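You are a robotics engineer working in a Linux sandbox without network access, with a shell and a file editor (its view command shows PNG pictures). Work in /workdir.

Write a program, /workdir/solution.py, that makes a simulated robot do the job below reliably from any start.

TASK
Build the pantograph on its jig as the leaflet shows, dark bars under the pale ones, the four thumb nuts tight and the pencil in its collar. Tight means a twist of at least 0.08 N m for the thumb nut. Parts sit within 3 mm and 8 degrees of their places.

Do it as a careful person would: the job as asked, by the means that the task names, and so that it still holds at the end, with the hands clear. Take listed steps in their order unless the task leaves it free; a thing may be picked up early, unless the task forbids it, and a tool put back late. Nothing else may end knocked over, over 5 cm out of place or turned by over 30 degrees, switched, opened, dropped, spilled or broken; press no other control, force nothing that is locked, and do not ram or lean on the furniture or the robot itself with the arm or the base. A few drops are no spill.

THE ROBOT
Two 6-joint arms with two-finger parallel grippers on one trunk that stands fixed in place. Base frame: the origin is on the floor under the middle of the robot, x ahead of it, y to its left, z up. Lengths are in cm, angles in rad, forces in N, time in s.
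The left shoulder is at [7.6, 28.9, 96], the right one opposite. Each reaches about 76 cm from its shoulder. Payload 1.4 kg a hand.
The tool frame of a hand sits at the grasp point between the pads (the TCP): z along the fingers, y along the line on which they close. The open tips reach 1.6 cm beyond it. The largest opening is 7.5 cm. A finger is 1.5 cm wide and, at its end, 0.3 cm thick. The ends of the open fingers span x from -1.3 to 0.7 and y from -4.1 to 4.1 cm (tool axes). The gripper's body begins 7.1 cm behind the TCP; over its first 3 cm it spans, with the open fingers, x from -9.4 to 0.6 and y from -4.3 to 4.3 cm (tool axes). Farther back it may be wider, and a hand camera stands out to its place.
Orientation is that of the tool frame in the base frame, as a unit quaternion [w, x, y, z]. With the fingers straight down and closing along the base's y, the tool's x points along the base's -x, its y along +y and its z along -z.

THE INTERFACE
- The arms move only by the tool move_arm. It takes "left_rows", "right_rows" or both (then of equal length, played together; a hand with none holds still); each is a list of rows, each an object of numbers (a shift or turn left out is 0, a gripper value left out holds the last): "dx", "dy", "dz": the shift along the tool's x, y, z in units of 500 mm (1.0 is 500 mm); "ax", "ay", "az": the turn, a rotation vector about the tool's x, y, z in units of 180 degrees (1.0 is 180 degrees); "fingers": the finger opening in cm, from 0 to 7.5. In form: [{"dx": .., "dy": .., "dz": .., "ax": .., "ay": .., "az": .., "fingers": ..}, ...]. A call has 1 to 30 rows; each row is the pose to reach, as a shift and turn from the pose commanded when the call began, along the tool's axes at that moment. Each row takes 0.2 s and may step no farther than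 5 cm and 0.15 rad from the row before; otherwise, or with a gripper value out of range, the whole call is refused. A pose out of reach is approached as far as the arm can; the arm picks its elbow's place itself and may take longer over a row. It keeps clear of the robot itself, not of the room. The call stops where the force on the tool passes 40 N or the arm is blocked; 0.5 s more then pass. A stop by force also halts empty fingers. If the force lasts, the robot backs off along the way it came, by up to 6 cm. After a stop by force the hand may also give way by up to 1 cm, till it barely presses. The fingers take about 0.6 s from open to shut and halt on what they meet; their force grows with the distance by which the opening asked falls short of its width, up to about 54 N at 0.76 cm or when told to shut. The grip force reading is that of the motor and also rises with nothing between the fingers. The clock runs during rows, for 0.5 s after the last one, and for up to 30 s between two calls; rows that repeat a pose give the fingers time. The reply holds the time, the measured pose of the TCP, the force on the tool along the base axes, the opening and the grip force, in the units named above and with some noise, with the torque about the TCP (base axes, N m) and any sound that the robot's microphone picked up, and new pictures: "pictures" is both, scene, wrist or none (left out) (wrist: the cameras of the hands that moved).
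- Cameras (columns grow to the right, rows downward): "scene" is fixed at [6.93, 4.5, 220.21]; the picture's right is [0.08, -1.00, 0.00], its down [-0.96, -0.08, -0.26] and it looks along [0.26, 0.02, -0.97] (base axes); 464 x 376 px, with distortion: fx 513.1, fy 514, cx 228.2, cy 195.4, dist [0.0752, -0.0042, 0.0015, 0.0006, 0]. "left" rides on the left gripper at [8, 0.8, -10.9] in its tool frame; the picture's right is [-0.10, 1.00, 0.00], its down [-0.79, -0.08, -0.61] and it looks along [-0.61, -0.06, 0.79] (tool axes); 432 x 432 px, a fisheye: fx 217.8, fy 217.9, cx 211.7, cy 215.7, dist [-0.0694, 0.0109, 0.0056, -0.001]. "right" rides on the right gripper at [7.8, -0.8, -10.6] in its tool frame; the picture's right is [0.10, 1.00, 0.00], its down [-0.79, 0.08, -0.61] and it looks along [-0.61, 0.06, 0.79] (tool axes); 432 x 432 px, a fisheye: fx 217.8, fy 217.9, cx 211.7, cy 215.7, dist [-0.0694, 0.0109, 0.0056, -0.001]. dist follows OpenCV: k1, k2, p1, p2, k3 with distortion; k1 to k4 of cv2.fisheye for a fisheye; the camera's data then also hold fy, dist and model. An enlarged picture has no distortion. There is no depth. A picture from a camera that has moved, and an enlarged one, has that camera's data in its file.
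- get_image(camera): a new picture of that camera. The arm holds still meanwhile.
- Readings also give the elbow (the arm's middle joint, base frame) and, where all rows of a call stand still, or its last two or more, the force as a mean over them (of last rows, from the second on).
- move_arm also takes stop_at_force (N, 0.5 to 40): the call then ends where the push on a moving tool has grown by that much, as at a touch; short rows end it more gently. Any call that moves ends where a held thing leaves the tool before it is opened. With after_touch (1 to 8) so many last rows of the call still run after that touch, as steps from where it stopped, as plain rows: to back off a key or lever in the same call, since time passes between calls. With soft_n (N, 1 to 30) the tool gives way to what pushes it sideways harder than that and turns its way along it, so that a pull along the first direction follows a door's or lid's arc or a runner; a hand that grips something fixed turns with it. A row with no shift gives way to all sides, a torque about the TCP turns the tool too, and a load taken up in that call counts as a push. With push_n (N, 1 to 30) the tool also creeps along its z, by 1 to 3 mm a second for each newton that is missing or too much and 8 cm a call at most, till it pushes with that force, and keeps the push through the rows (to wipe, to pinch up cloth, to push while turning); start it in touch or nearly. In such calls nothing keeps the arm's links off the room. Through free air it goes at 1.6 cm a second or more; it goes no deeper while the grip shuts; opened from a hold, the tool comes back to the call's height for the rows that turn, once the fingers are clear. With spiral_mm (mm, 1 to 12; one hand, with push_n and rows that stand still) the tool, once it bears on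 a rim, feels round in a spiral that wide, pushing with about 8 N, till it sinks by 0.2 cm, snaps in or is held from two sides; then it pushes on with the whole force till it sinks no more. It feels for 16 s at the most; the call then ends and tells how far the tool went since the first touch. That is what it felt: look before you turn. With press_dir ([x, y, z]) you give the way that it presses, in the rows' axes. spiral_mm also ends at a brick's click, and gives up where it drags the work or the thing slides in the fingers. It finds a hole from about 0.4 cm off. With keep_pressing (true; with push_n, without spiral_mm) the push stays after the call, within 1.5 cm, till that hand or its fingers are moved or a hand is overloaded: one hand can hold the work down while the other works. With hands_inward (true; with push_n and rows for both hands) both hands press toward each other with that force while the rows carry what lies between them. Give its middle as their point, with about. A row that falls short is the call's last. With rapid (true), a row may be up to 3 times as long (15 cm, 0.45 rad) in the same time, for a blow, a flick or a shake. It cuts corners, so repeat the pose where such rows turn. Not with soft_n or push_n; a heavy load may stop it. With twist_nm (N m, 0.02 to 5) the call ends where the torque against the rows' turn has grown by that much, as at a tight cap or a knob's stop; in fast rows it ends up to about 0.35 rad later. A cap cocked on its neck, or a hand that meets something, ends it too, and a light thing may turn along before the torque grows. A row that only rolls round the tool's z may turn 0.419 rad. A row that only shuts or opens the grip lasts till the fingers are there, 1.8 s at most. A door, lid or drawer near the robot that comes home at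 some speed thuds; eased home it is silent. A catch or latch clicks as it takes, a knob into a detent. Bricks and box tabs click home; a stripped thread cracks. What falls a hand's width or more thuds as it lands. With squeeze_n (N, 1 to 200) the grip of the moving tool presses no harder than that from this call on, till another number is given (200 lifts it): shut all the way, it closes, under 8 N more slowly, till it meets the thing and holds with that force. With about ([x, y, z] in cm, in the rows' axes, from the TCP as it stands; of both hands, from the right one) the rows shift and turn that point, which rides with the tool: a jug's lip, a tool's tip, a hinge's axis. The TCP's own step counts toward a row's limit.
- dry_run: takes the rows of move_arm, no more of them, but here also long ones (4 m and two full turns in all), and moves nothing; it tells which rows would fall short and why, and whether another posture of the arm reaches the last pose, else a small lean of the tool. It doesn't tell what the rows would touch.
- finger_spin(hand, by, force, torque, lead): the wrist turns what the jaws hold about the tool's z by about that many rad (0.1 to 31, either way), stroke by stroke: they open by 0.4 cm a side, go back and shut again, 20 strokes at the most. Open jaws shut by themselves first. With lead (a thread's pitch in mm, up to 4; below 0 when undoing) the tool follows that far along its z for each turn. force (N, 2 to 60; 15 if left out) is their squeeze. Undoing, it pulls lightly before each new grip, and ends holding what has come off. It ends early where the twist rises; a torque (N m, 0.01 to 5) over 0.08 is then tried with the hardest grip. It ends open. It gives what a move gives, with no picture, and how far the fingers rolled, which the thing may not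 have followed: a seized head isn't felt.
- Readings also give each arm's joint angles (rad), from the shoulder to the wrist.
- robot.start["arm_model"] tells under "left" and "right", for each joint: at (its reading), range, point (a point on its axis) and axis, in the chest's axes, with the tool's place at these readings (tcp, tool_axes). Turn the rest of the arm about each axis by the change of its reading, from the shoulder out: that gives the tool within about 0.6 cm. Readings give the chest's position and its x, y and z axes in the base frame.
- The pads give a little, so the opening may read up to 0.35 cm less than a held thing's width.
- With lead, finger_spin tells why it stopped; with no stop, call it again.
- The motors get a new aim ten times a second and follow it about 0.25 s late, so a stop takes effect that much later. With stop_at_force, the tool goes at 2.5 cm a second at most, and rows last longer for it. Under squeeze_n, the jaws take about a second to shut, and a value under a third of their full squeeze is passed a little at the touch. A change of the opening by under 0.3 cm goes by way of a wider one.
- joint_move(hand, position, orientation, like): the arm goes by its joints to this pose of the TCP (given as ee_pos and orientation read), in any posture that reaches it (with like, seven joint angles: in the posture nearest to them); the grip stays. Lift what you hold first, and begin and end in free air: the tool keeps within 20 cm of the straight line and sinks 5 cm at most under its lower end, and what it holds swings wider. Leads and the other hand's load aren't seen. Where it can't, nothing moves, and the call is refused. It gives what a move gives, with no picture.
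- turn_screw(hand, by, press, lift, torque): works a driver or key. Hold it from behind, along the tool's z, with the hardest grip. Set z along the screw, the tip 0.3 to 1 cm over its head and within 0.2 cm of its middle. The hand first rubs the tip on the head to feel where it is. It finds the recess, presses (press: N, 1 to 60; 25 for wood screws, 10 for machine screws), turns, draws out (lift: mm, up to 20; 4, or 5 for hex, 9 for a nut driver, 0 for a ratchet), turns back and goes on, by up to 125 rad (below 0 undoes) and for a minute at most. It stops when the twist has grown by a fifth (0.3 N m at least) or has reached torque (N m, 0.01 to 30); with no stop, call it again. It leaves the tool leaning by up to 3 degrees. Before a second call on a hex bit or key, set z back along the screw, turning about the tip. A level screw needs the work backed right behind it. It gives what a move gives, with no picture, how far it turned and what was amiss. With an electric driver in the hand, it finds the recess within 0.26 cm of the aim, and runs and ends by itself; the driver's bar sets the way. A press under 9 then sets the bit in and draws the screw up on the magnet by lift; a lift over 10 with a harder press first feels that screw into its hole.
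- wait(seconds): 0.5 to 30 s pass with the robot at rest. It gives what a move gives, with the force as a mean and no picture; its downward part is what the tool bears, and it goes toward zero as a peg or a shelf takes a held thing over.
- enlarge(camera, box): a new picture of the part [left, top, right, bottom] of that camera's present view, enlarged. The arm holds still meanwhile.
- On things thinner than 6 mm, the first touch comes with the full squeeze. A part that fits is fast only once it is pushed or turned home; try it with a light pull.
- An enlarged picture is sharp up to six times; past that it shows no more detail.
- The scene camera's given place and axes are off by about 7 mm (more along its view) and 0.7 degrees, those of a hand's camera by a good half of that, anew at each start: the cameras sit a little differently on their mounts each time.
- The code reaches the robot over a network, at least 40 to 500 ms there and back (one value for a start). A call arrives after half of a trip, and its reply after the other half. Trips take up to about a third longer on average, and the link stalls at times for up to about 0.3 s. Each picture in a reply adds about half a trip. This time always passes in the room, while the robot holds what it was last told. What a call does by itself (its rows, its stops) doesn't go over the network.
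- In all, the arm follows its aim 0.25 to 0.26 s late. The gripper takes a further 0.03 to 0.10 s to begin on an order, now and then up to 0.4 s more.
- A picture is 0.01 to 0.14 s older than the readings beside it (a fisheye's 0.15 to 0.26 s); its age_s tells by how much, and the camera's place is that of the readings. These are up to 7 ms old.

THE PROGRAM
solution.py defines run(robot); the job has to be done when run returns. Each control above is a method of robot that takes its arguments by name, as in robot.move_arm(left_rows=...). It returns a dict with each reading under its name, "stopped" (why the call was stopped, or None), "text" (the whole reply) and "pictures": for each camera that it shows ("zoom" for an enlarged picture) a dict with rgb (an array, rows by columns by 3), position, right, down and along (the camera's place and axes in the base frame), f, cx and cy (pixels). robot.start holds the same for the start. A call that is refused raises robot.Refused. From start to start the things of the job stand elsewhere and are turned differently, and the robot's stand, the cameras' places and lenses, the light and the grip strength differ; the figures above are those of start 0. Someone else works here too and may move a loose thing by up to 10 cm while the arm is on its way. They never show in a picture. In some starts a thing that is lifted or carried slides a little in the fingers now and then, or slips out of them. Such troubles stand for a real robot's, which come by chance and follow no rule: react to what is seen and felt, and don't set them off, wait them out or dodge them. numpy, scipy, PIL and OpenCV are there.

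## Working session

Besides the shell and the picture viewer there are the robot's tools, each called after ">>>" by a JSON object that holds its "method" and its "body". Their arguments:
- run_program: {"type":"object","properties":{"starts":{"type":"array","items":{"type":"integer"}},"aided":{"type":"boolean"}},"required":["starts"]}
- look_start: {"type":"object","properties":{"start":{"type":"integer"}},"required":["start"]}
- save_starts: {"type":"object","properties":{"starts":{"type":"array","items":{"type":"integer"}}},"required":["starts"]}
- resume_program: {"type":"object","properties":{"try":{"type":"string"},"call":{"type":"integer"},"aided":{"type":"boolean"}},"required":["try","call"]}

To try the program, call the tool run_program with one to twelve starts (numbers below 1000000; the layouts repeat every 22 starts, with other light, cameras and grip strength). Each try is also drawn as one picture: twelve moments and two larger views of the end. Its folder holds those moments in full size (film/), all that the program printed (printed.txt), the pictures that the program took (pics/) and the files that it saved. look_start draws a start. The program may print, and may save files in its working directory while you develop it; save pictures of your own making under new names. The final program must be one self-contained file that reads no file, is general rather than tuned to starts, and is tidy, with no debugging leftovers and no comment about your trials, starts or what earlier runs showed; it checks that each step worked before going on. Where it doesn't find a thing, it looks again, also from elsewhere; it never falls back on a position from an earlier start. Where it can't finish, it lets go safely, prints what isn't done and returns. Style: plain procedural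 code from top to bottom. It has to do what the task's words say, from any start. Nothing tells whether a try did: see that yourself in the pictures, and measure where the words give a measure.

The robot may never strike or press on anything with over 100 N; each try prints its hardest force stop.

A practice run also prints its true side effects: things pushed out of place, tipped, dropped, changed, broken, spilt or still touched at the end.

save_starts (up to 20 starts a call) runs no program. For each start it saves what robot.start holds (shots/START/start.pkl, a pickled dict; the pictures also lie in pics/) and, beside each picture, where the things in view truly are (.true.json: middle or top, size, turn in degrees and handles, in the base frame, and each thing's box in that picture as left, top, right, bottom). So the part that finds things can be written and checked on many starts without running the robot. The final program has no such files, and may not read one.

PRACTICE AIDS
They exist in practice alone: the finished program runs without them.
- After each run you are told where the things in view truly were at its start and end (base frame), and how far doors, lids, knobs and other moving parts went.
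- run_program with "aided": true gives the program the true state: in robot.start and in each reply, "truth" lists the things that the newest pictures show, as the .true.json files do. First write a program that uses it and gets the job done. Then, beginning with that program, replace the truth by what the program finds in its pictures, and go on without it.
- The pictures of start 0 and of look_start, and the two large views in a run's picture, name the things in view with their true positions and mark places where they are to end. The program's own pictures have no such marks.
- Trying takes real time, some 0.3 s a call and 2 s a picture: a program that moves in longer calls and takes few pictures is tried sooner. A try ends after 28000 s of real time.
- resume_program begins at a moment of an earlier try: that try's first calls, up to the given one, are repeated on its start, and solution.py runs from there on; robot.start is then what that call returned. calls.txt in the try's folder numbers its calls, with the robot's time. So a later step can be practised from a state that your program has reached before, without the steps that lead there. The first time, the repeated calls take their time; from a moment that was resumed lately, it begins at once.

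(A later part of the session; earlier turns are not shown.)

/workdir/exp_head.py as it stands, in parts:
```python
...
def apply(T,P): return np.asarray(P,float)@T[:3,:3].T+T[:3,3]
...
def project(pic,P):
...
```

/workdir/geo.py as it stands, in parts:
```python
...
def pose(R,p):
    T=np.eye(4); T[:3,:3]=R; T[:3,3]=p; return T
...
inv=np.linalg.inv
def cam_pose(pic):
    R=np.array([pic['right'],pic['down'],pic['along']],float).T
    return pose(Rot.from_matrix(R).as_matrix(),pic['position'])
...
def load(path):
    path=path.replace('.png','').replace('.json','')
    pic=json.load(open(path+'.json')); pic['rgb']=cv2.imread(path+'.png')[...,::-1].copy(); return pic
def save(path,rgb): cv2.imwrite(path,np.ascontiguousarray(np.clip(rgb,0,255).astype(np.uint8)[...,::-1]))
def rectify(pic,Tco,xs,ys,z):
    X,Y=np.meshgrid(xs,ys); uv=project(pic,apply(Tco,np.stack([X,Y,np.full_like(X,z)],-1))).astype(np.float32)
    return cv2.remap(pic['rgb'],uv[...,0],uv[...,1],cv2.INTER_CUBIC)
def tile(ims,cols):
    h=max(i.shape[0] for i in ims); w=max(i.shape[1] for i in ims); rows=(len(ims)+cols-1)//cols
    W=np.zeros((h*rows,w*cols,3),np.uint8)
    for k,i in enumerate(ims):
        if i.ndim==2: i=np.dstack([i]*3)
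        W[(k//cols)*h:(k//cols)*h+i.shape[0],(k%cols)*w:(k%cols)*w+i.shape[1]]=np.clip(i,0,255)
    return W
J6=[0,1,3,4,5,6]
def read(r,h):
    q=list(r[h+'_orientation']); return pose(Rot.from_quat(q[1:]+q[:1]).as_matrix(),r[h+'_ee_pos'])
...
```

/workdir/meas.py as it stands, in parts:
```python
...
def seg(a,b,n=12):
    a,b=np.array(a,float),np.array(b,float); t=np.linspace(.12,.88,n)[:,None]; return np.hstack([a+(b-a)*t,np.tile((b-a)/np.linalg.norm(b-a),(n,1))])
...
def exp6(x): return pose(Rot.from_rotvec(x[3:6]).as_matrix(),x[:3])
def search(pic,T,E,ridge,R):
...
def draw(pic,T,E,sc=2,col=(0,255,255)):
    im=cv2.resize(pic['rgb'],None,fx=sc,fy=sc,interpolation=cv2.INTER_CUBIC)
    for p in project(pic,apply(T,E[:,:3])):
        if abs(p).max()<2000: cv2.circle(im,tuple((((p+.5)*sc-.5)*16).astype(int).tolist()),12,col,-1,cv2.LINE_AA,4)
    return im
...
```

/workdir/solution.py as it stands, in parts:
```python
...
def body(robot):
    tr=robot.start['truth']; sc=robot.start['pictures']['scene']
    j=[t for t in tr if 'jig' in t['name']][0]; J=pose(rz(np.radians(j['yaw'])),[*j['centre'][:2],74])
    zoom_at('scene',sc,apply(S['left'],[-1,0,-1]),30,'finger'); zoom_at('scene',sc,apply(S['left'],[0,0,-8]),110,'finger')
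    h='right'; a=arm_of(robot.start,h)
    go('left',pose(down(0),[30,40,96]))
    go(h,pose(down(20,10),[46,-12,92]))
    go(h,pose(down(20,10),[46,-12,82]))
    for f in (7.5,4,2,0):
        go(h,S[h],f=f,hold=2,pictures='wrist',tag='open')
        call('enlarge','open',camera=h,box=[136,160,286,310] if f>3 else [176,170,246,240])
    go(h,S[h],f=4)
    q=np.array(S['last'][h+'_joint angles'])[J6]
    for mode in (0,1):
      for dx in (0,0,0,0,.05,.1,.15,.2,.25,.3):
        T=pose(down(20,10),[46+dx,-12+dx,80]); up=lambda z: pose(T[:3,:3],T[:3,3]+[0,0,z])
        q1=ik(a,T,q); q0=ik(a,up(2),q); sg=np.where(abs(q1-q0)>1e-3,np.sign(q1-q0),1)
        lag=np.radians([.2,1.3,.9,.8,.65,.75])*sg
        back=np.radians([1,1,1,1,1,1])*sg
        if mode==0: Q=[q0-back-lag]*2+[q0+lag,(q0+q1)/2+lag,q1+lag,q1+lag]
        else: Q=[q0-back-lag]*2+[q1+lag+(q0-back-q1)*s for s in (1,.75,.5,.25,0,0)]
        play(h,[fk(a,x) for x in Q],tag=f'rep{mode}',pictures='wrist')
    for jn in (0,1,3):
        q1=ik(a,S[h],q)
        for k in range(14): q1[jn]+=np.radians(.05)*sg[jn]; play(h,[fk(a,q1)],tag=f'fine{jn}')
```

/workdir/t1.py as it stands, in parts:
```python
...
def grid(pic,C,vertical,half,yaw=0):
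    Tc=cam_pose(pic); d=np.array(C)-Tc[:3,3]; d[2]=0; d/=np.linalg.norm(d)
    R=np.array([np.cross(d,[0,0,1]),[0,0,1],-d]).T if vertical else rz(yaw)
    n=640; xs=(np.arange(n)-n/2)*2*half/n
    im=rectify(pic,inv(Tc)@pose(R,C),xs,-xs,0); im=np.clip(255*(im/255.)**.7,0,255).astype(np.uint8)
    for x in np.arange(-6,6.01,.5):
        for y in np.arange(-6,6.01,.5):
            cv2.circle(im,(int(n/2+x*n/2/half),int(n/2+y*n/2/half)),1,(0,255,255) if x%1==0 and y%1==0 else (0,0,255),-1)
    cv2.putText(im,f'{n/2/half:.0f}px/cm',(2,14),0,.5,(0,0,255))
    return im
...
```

View /workdir/tmp/a.png

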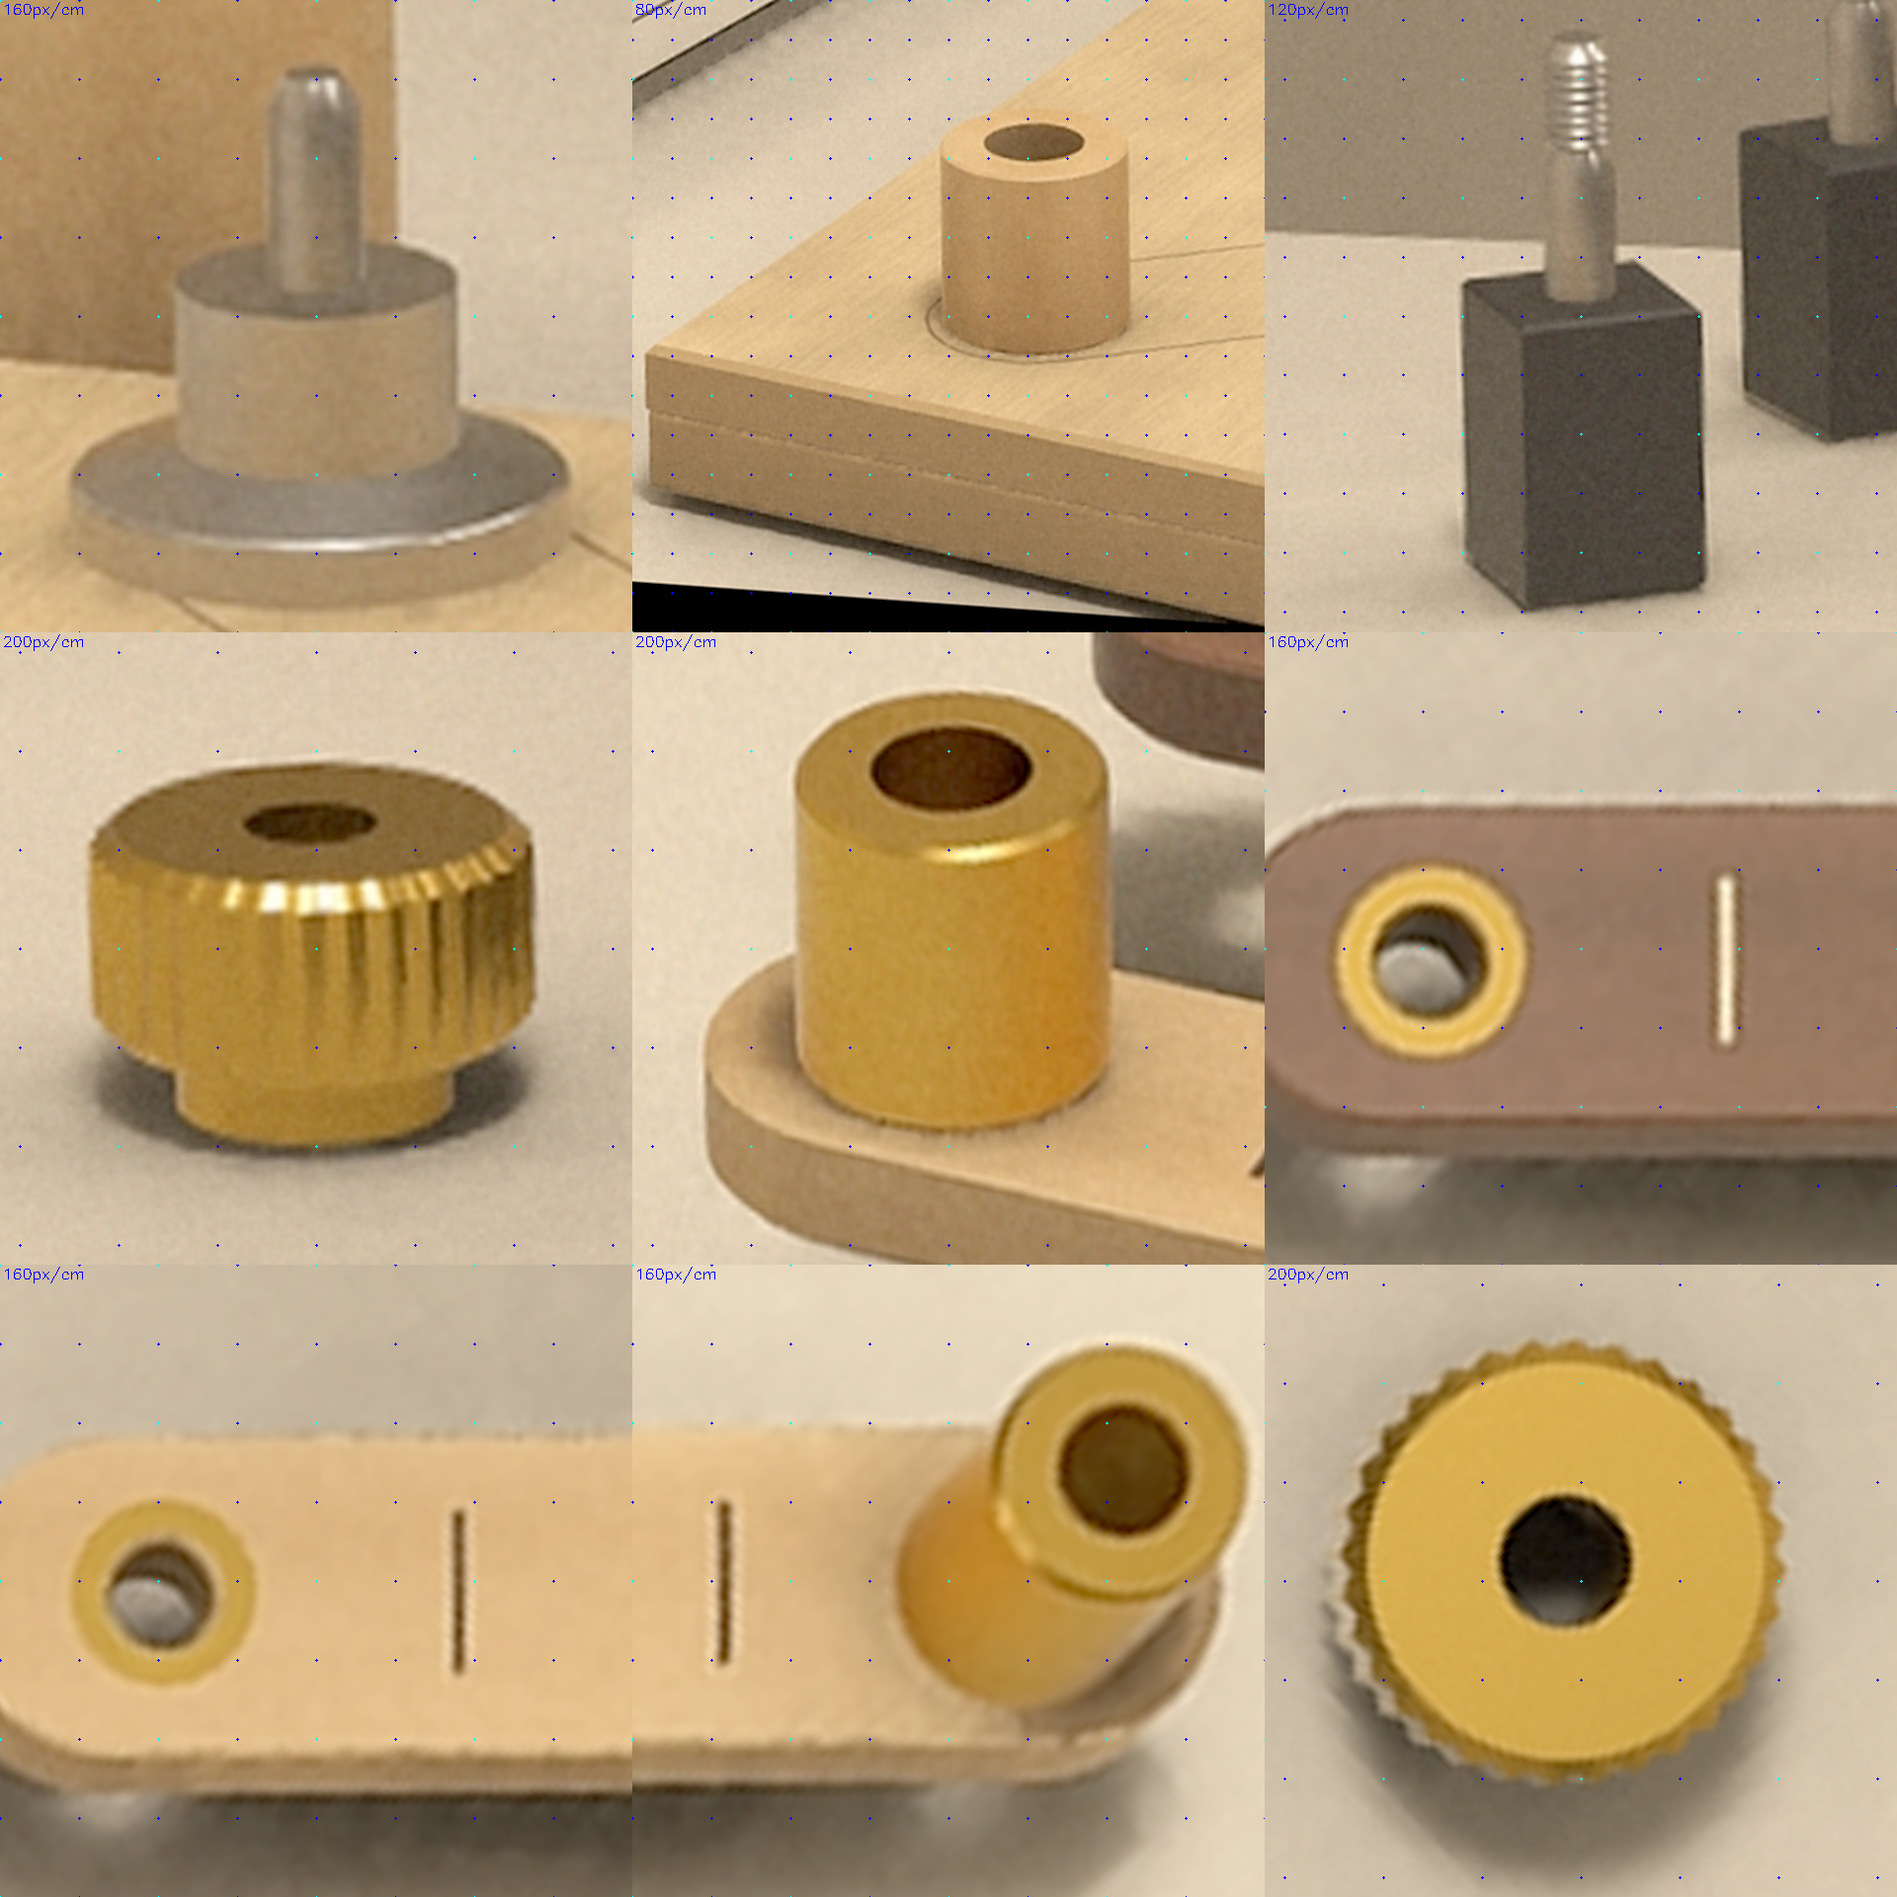

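```bash
cd /workdir && python3 -c "
from geo import *
L=pickle.load(open('runs/007_start9/log.pkl','rb')); print(L[-1]['r']['text'], list(L[-1]['r']))
"; python3 - <<'EOF'
s=open('/workdir/solution.py').read()
s=s.replace("Q=[q0-back-lag]*2+","Q=[q0]+[q0-back-lag]*2+")
open('/workdir/solution.py','w').write(s)
EOF
```

```text
t: 17.6
left_ee_pos: [29.09, 39.98, 96.08]
left_orientation: [-0.006, -0.004, 1.0, 0.002]
left_ft_force: [-1.8, -1.3, -1.5]
left_ft_torque: [0.02, 0.04, 0.01]
left_grip_width: 7.5
left_finger_force: 0.0
left_joint angles: [-0.344, 0.089, 0.0, 1.81, 1.251, 1.58, -0.337]
left_elbow: [10.09, 31.49, 122.29]
right_ee_pos: [45.95, -12.17, 80.01]
right_orientation: [0.085, -0.172, 0.981, 0.016]
right_ft_force: [0.3, -0.8, 0.8]
right_ft_torque: [0.01, 0.06, 0.05]
right_grip_width: 4.0
right_finger_force: 0.0
right_joint angles: [0.417, 0.792, 0.0, 1.431, 0.745, 1.581, 0.068]
right_elbow: [25.01, -21.6, 114.52]
right joints allow a turn about the tool's z of: [1.92, -2.094]
chest position: [0.03, 0.0, 96.0]
chest axes: [[1.0, 0.0, 0.0], [0.0, 1.0, 0.0], [0.0, 0.0, 1.0]] ['stopped', 'text', 't', 'left_ee_pos', 'left_orientation', 'left_ft_force', 'left_ft_torque', 'left_grip_width', 'left_finger_force', 'left_joint angles', 'left_elbow', 'right_ee_pos', 'right_orientation', 'right_ft_force', 'right_ft_torque', 'right_grip_width', 'right_finger_force', 'right_joint angles', 'right_elbow', "right joints allow a turn about the tool's z of", 'chest position', 'chest axes', 'truth', 'pictures']
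```

>>> {"method": "run_program", "body": {"starts": [9], "aided": true}}

```text
start 9: the program ran to its end; ended at 102 s after 76 calls; force stops 0; side effects: none; picture: runs/008_start9/film.png
truly, at the start (base frame, cm): pantograph jig middle [45.7, -3.0, 76.5], turned -90.0 degrees; pivot post middle [28.2, -28.2, 76.3], turned -139.0 degrees; pivot post middle [45.7, -32.5, 76.3], turned 20.0 degrees; pivot post middle [40.4, -29.1, 76.3], turned 139.0 degrees; pivot post middle [47.1, -28.5, 76.3], turned -90.0 degrees; long dark bar middle [44.4, 25.1, 75.7], turned -7.0 degrees; short dark bar middle [45.6, 35.1, 75.7], turned -7.0 degrees; short pale bar middle [43.8, 20.2, 75.7], turned -7.0 degrees; long pale bar middle [50.4, 42.2, 75.0], turned -168.0 degrees; red pencil stub middle [62.9, -29.0, 78.7], turned 81.0 degrees; thumb nut middle [30.6, -36.2, 74.7], turned -47.0 degrees; thumb nut middle [36.0, -32.4, 74.7], turned -171.0 degrees; thumb nut middle [50.5, -37.2, 74.7], turned -177.0 degrees; thumb nut middle [53.5, -25.0, 74.7], turned -11.0 degrees; bar rest middle [44.7, 27.6, 74.7], turned -97.0 degrees
truly, at the end (base frame, cm): pantograph jig middle [45.7, -3.0, 76.5], turned -90.0 degrees; pivot post middle [28.2, -28.2, 76.3], turned -139.0 degrees; pivot post middle [45.7, -32.5, 76.3], turned 20.0 degrees; pivot post middle [40.4, -29.1, 76.3], turned 139.0 degrees; pivot post middle [47.1, -28.5, 76.3], turned -90.0 degrees; long dark bar middle [44.4, 25.1, 75.7], turned -7.0 degrees; short dark bar middle [45.6, 35.1, 75.7], turned -7.0 degrees; short pale bar middle [43.8, 20.2, 75.7], turned -7.0 degrees; long pale bar middle [50.4, 42.2, 75.0], turned -168.0 degrees; red pencil stub middle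 [62.9, -29.0, 78.7], turned 81.0 degrees; thumb nut middle [30.6, -36.2, 74.7], turned -47.0 degrees; thumb nut middle [36.0, -32.4, 74.7], turned -171.0 degrees; thumb nut middle [50.5, -37.2, 74.7], turned -177.0 degrees; thumb nut middle [53.5, -25.0, 74.7], turned -11.0 degrees; pencil block middle [63.0, -29.0, 76.0], turned 81.0 degrees; address label middle [49.2, 54.5, 81.5], turned -90.0 degrees
```

```bash
cd /workdir; rm tmp/a.png; python3 -c "
from geo import *
import glob
L=pickle.load(open('runs/008_start9/log.pkl','rb')); h='right'
for l in L:
    if l['tag'][:3]=='rep' or l['tag'][:4]=='fine': print(l['tag'],l['r'][h+'_ee_pos'],(np.array(l['r'][h+'_joint angles'])[J6]*1000).round().astype(int))
L=pickle.load(open('runs/007_start11/log.pkl','rb'))
ims=[cv2.resize(p['rgb'],None,fx=1.2,fy=1.2) for l in L if l['tag'] in('finger','open') for k,p in l['r']['pictures'].items() if k=='zoom']
save('tmp/a.png',255*(tile(ims,3)/255)**.6)
"
```

```text
rep0 [45.81, -11.98, 80.09] [ 422  789 1433  745 1581   72]
rep0 [45.78, -12.03, 79.95] [ 421  787 1442  735 1581   73]
rep0 [45.96, -12.27, 79.93] [ 414  792 1435  740 1583   72]
rep0 [45.9, -12.27, 79.86] [ 415  791 1442  735 1581   70]
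rep0 [46.21, -12.14, 79.99] [ 414  803 1412  754 1581   73]
rep0 [46.01, -12.19, 79.84] [ 415  796 1431  740 1580   66]
rep0 [46.21, -12.17, 80.13] [ 414  799 1412  756 1581   72]
rep0 [45.98, -12.14, 80.01] [ 419  796 1424  749 1585   72]
rep0 [46.11, -12.01, 79.9] [ 419  805 1414  752 1581   77]
rep0 [46.3, -11.91, 79.91] [ 419  812 1400  757 1581   77]
rep1 [45.95, -12.2, 79.94] [ 417  798 1424  750 1583   73]
rep1 [46.09, -12.05, 80.12] [ 417  796 1419  750 1583   79]
rep1 [46.07, -12.31, 80.08] [ 414  791 1429  745 1583   70]
rep1 [45.9, -12.26, 80.06] [ 415  791 1431  749 1583   73]
rep1 [46.04, -12.24, 79.98] [ 415  794 1428  744 1583   72]
rep1 [46.24, -12.08, 80.14] [ 417  801 1410  756 1585   77]
rep1 [46.1, -12.08, 80.06] [ 417  798 1421  749 1585   72]
rep1 [46.16, -11.87, 80.1] [ 421  803 1408  756 1585   75]
rep1 [46.34, -11.95, 80.04] [ 419  810 1398  761 1583   72]
rep1 [46.33, -11.92, 80.08] [ 419  810 1396  764 1583   73]
fine0 [46.34, -11.91, 80.06] [ 419  810 1396  763 1583   73]
fine0 [46.3, -11.88, 80.06] [ 421  810 1396  763 1585   75]
fine0 [46.35, -11.82, 80.03] [ 421  810 1396  761 1585   77]
fine0 [46.36, -11.81, 80.02] [ 422  810 1396  759 1585   77]
fine0 [46.35, -11.81, 80.0] [ 422  812 1398  759 1585   77]
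fine0 [46.32, -11.78, 79.99] [ 422  812 1398  759 1585   79]
fine0 [46.27, -11.74, 79.97] [ 424  812 1398  759 1585   79]
fine0 [46.25, -11.73, 79.96] [ 424  812 1398  759 1585   79]
fine0 [46.25, -11.66, 79.97] [ 426  812 1398  759 1587   79]
fine0 [46.27, -11.62, 79.92] [ 426  812 1398  756 1587   79]
fine0 [46.22, -11.64, 79.88] [ 426  812 1400  756 1587   79]
fine0 [46.18, -11.58, 79.9] [ 428  812 1400  756 1587   80]
fine0 [46.07, -11.4, 79.87] [ 433  812 1401  756 1588   82]
fine0 [46.1, -11.38, 79.83] [ 433  812 1403  752 1587   84]
fine1 [46.11, -11.37, 79.82] [ 433  812 1403  750 1587   84]
fine1 [46.09, -11.37, 79.8] [ 433  812 1405  750 1587   84]
fine1 [46.09, -11.37, 79.74] [ 433  812 1407  747 1587   84]
fine1 [46.01, -11.41, 79.53] [ 433  817 1407  747 1588   84]
fine1 [46.0, -11.4, 79.53] [ 433  817 1407  747 1588   84]
fine1 [45.99, -11.4, 79.52] [ 433  817 1407  747 1588   84]
fine1 [45.99, -11.39, 79.51] [ 435  817 1407  747 1588   84]
fine1 [45.98, -11.39, 79.5] [ 435  817 1407  747 1588   84]
fine1 [45.97, -11.39, 79.49] [ 435  817 1407  747 1588   84]
fine1 [45.96, -11.38, 79.48] [ 435  817 1407  747 1588   84]
fine1 [45.96, -11.38, 79.47] [ 435  819 1407  747 1588   84]
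fine1 [45.95, -11.37, 79.46] [ 435  819 1407  747 1588   84]
fine1 [45.94, -11.37, 79.45] [ 435  819 1407  747 1588   84]
fine1 [45.89, -11.36, 79.35] [ 435  820 1407  747 1588   84]
fine3 [45.87, -11.36, 79.3] [ 435  822 1407  747 1588   84]
fine3 [45.82, -11.38, 79.16] [ 435  826 1407  749 1588   84]
fine3 [45.81, -11.37, 79.17] [ 435  824 1407  747 1587   84]
fine3 [45.81, -11.37, 79.15] [ 435  826 1407  747 1587   84]
fine3 [45.8, -11.37, 79.14] [ 436  826 1407  747 1587   84]
fine3 [45.8, -11.36, 79.14] [ 436  826 1407  747 1587   84]
fine3 [45.79, -11.37, 79.13] [ 436  826 1407  747 1587   84]
fine3 [45.79, -11.36, 79.13] [ 436  826 1407  747 1587   84]
fine3 [45.81, -11.38, 79.12] [ 435  826 1407  747 1587   84]
fine3 [45.8, -11.38, 79.12] [ 435  826 1408  747 1588   84]
fine3 [45.78, -11.39, 79.11] [ 436  826 1408  747 1588   84]
fine3 [45.77, -11.38, 79.11] [ 436  826 1408  747 1588   84]
fine3 [45.77, -11.37, 79.1] [ 436  826 1407  747 1588   84]
fine3 [45.76, -11.36, 79.1] [ 436  827 1407  747 1588   84]
```

View /workdir/tmp/a.png

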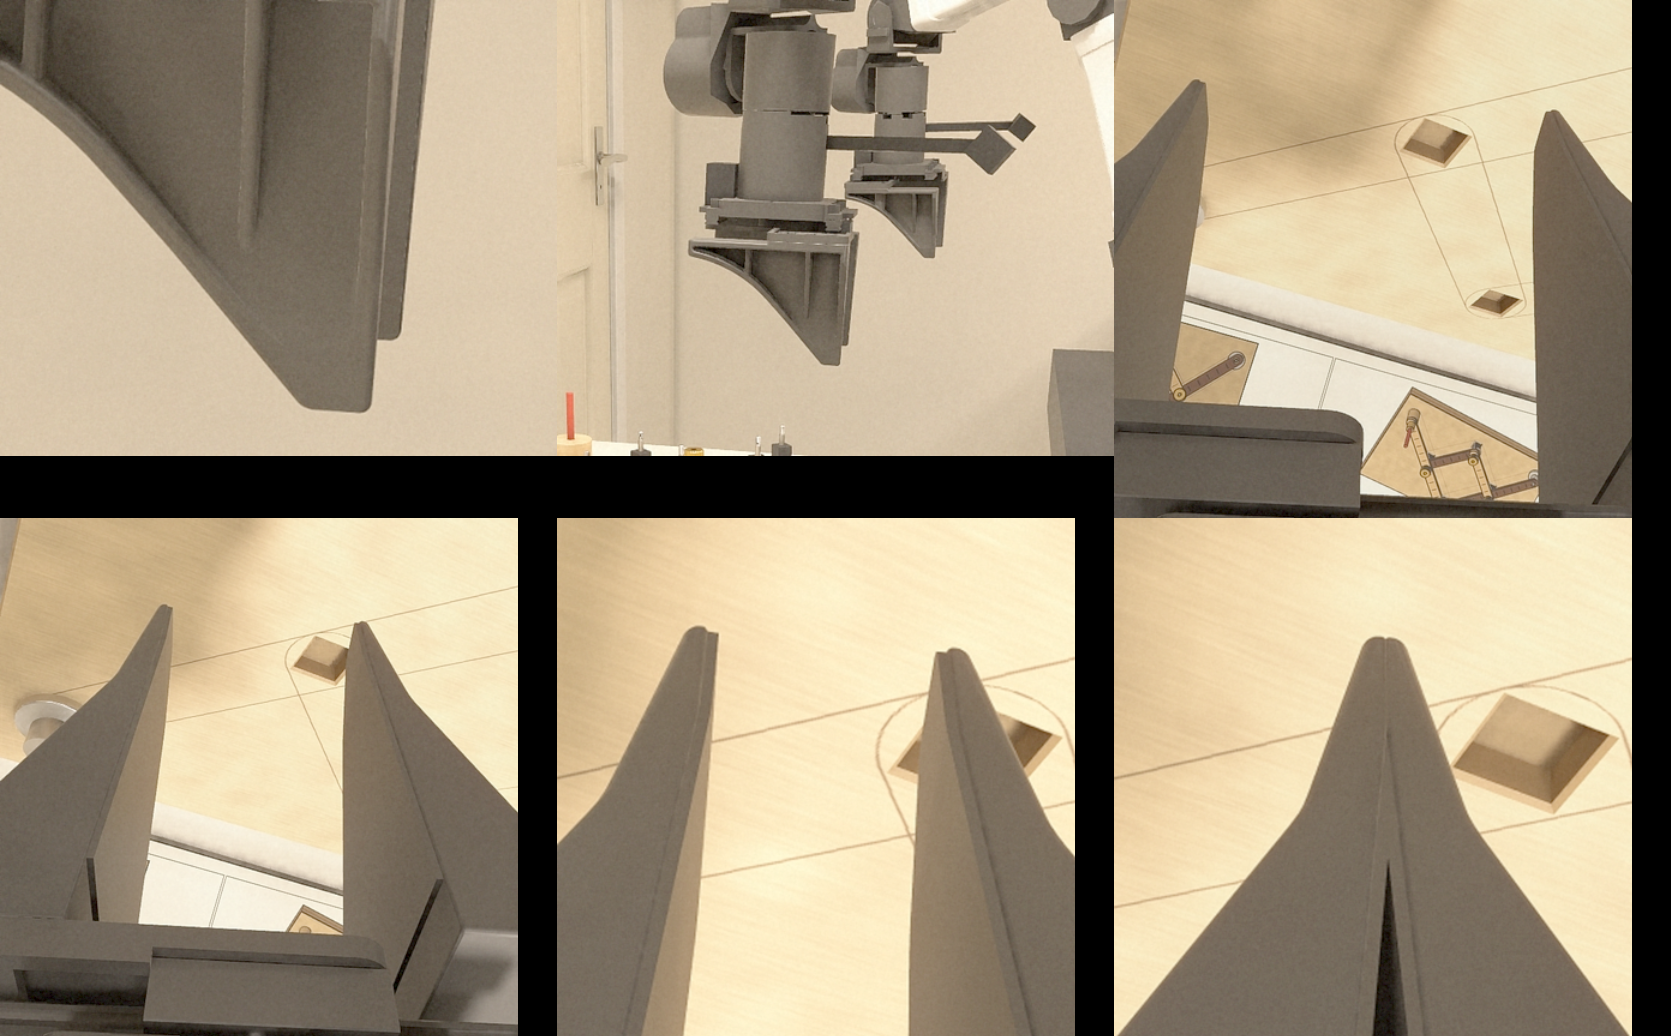

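```bash
cd /workdir && cat > t2.py <<'EOF'
from geo import *
def grid(pics,h,R,C,half):
    n=640; xs=(np.arange(n)-n/2)*2*half/n
    im=np.mean([rectify(pic,inv(cam_pose(pic))@T@pose(np.array(R,float).T,C),xs,xs,0) for pic,T in pics],0); im=np.clip(255*(im/255.)**.6,0,255).astype(np.uint8)
    for x in np.arange(-12,12.01,1):
        for y in np.arange(-12,12.01,1):
            cv2.circle(im,(int(n/2+x*n/2/half),int(n/2+y*n/2/half)),3 if x==y==0 else 1,(255,0,0),-1)
    cv2.putText(im,f'{n/2/half:.0f}px/cm',(2,14),0,.5,(0,0,255))
    return im
L=pickle.load(open('runs/007_start11/log.pkl','rb')); Z=lambda k,h:[(L[k]['r']['pictures']['zoom'],read(L[k]['last'],h))]
XZ=[[1,0,0],[0,0,1],[0,-1,0]]; YZ=[[0,1,0],[0,0,1],[1,0,0]]
St=[pickle.load(open(f'shots/{i}/start.pkl','rb')) for i in range(22)]
ims=[grid(Z(1,'left'),0,XZ,[0,3.8,0],4),grid(Z(2,'left'),0,XZ,[0,0,-8],16),grid(Z(9,'right'),0,YZ,[.5,0,-2],5.333)]
for h in('left','right'): ims.append(grid([(s['pictures'][h],read(s,h)) for s in St],0,YZ,[.5,0,-2],6.4))
ims.append(grid(Z(13,'right'),0,YZ,[.5,0,-1],3.2))
save('tmp/a.png',tile(ims,3))
for h in('left','right'):
    M=np.array([inv(read(s,h))@cam_pose(s['pictures'][h]) for s in St]); print(np.median(M,0).round(4))
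EOF
python3 t2.py
```

```text
[[ -0.097  -0.787  -0.61    8.003]
 [  0.995  -0.076  -0.059   0.794]
 [  0.     -0.613   0.79  -10.941]
 [  0.      0.      0.      1.   ]]
[[  0.098  -0.787  -0.609   8.014]
 [  0.995   0.077   0.06   -0.77 ]
 [  0.     -0.612   0.791 -10.861]
 [  0.      0.      0.      1.   ]]
```

View /workdir/tmp/a.png

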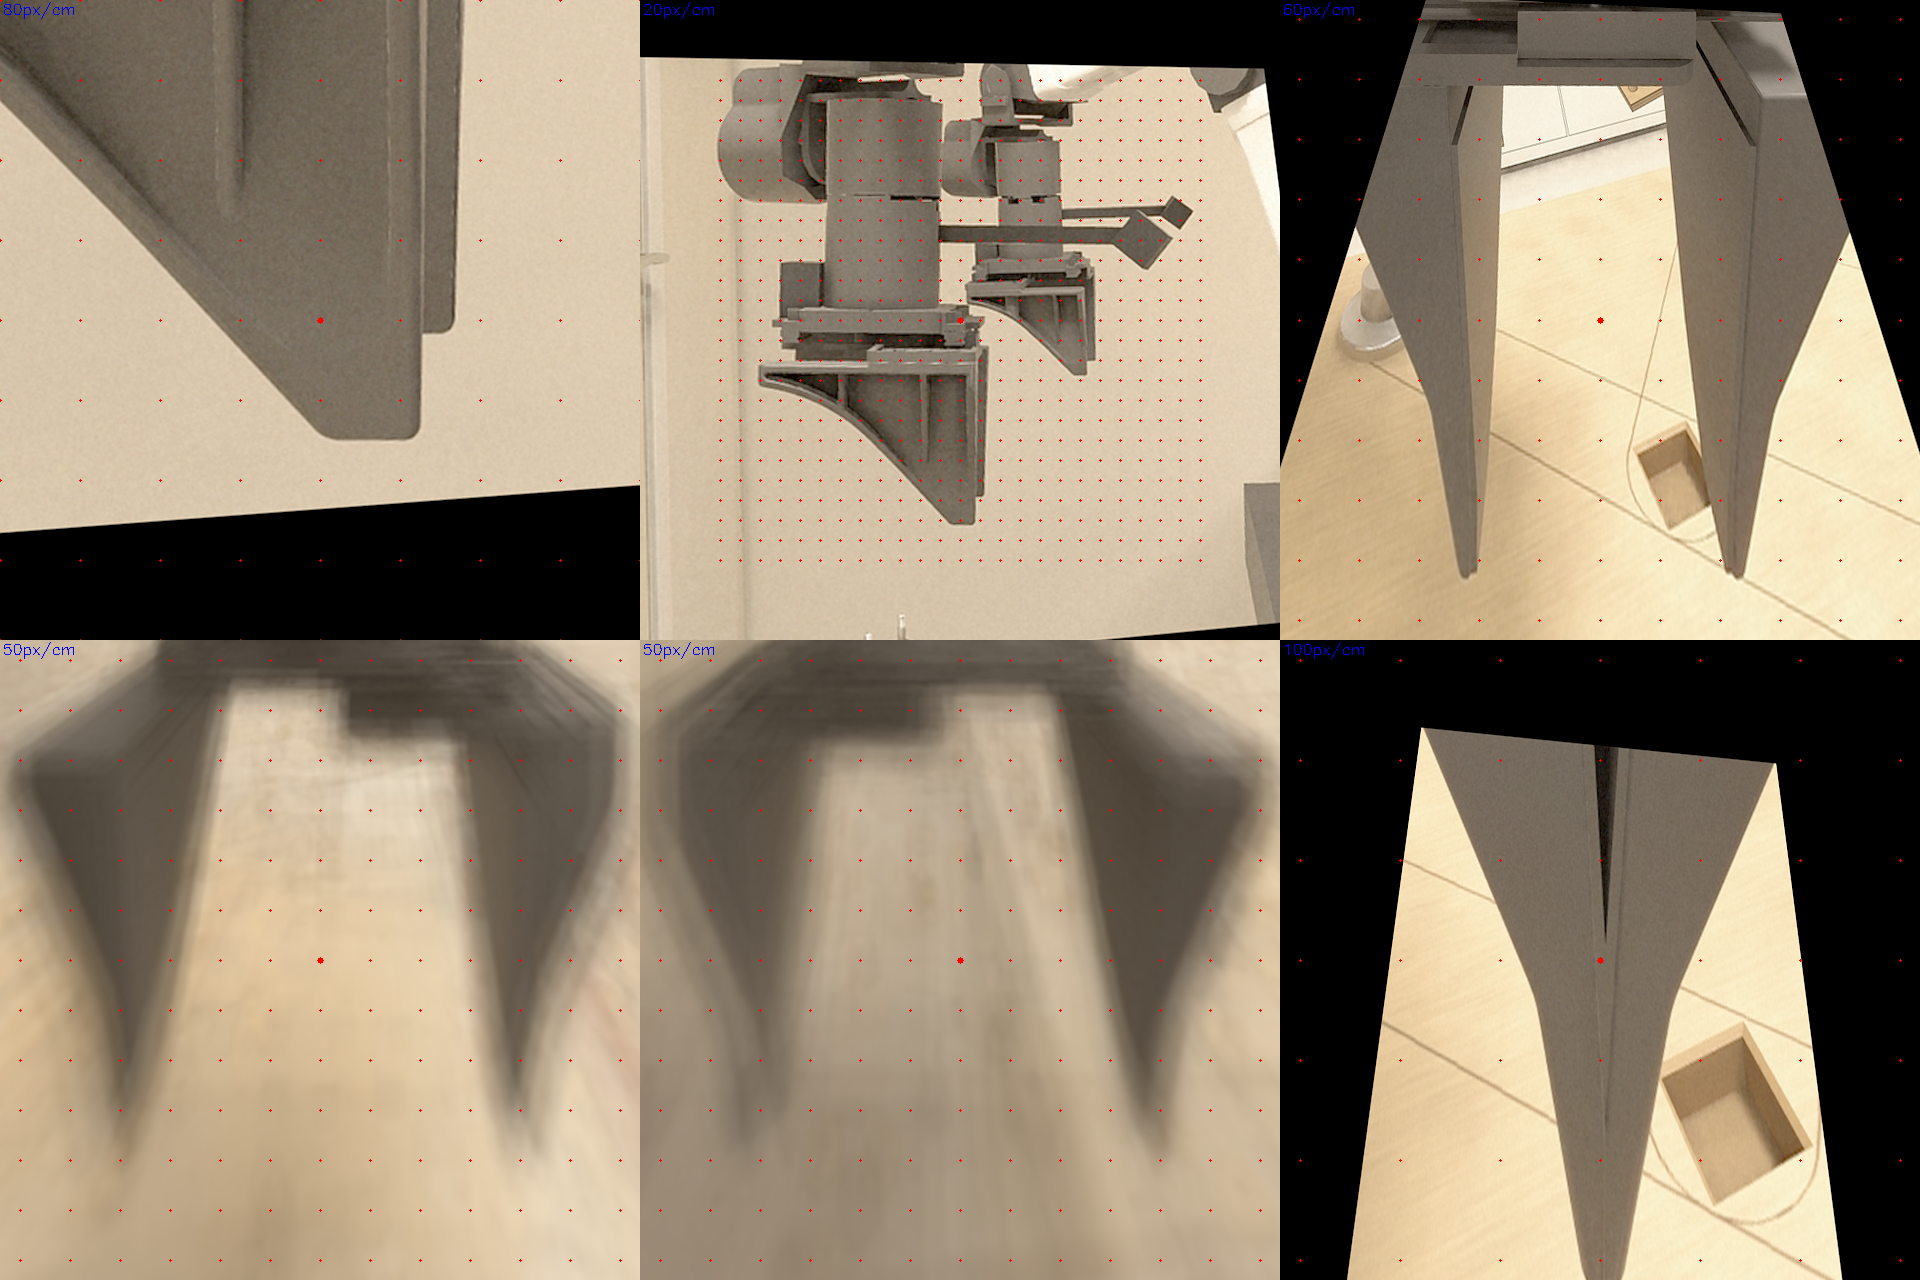

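```bash
cd /workdir && cat > t3.py <<'EOF'
from meas import *
G=dict(t0=.25,t1=.75,z1=-1.2,t2=2.0,y0=0.,y1=.11,xb=-.62,xc=-4.6,zr=-6.2,yt=.14)
def fing(g,w):
    E=[]
    for s in(-1,1):
        m=lambda x,y,z:[x,s*(y+w/2),z]
        E+=[seg(m(.6,g['t0'],1.6),m(.6,g['t1'],g['z1']),20),seg(m(.6,g['t1'],g['z1']),m(.6,g['t2'],-4),20),seg(m(.56,g['yt']-.04,1.56),m(.56,g['yt']+.04,1.56),6)]
        if w>1: E+=[seg(m(.6,g['y0'],1.6),m(g['xb'],g['y0'],1.6),10),seg(m(g['xb'],g['y0'],1.6),m(g['xc'],g['y1'],-2.7),20)]
    E+=[seg([.6,-w/2-.01,g['zr']],[.6,min(w/2,3.3-w/2),g['zr']],15)]
    return np.vstack(E)
D=[]
for run in('007_start11','007_start9'):
    L=pickle.load(open(f'runs/{run}/log.pkl','rb')); P=[(l['r']['pictures']['zoom'],l['last']['right_grip_width']) for l in L if l['tag']=='open' and l['name']=='enlarge']
    print([w for p,w in P]); T=inv(cam_pose(P[0][0]))@read(L[6]['last'],'right'); x=np.zeros(6)
    for R,ps in ((25,P[:2]),(12,P[:2]),(6,P[:2]),(8,P)):
        M=[search(p,T@exp6(x),fing(G,w),np.zeros(len(fing(G,w)),bool),R) for p,w in ps]
        x=least_squares(lambda x:np.concatenate([((project(p,apply(T@exp6(x),fing(G,w)[:,:3]))-q)*n).sum(1)[o] for (p,w),(o,q,n) in zip(ps,M)]+[x[3:]*1000]),x,loss='soft_l1',f_scale=R/6).x
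    D.append((P,T,x)); print(x)
g=dict(G); free=[k for k in G if k not in('xc','yt')]; X=np.r_[D[0][2],D[1][2],[g[k] for k in free]]
for R in (14,8,4,2,2):
    M=[[search(p,T@exp6(X[6*i:]),fing(g,w),np.zeros(len(fing(g,w)),bool),R) for p,w in P] for i,(P,T,_) in enumerate(D)]
    def res(x):
        gg={**g,**dict(zip(free,x[12:]))}
        return np.concatenate([((project(p,apply(T@exp6(x[6*i:]),fing(gg,w)[:,:3]))-q)*n).sum(1)[o] for i,(P,T,_) in enumerate(D) for (p,w),(o,q,n) in zip(P,M[i])]+[x[3:6]*200,x[9:12]*200,[(x[4]+x[10])*2000]])
    s=least_squares(res,X,loss='soft_l1',f_scale=R/6); X=s.x; g.update(zip(free,X[12:]))
print({k:round(float(v),3) for k,v in g.items()},X[:12],np.median(abs(s.fun)))
save('tmp/a.png',tile([draw(p,D[1][1]@exp6(X[6:]),fing(g,w),1.1) for p,w in D[1][0]],4))
EOF
python3 t3.py
```

```text
[7.5, 4.0, 2.0, 0.0]
[ 0.2   -0.028  0.133  0.     0.015 -0.003]
[7.5, 4.0, 2.0, 0.0]
[-0.231 -0.153 -0.334  0.004  0.005 -0.003]
{'t0': 0.152, 't1': 0.643, 'z1': -1.175, 't2': 1.838, 'y0': -0.022, 'y1': 0.139, 'xb': -1.134, 'xc': -4.6, 'zr': -6.125, 'yt': 0.14} [ 0.348 -0.036 -0.088  0.002  0.005 -0.004 -0.074 -0.164 -0.545  0.003 -0.005 -0.007] 0.4173528015683401
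```

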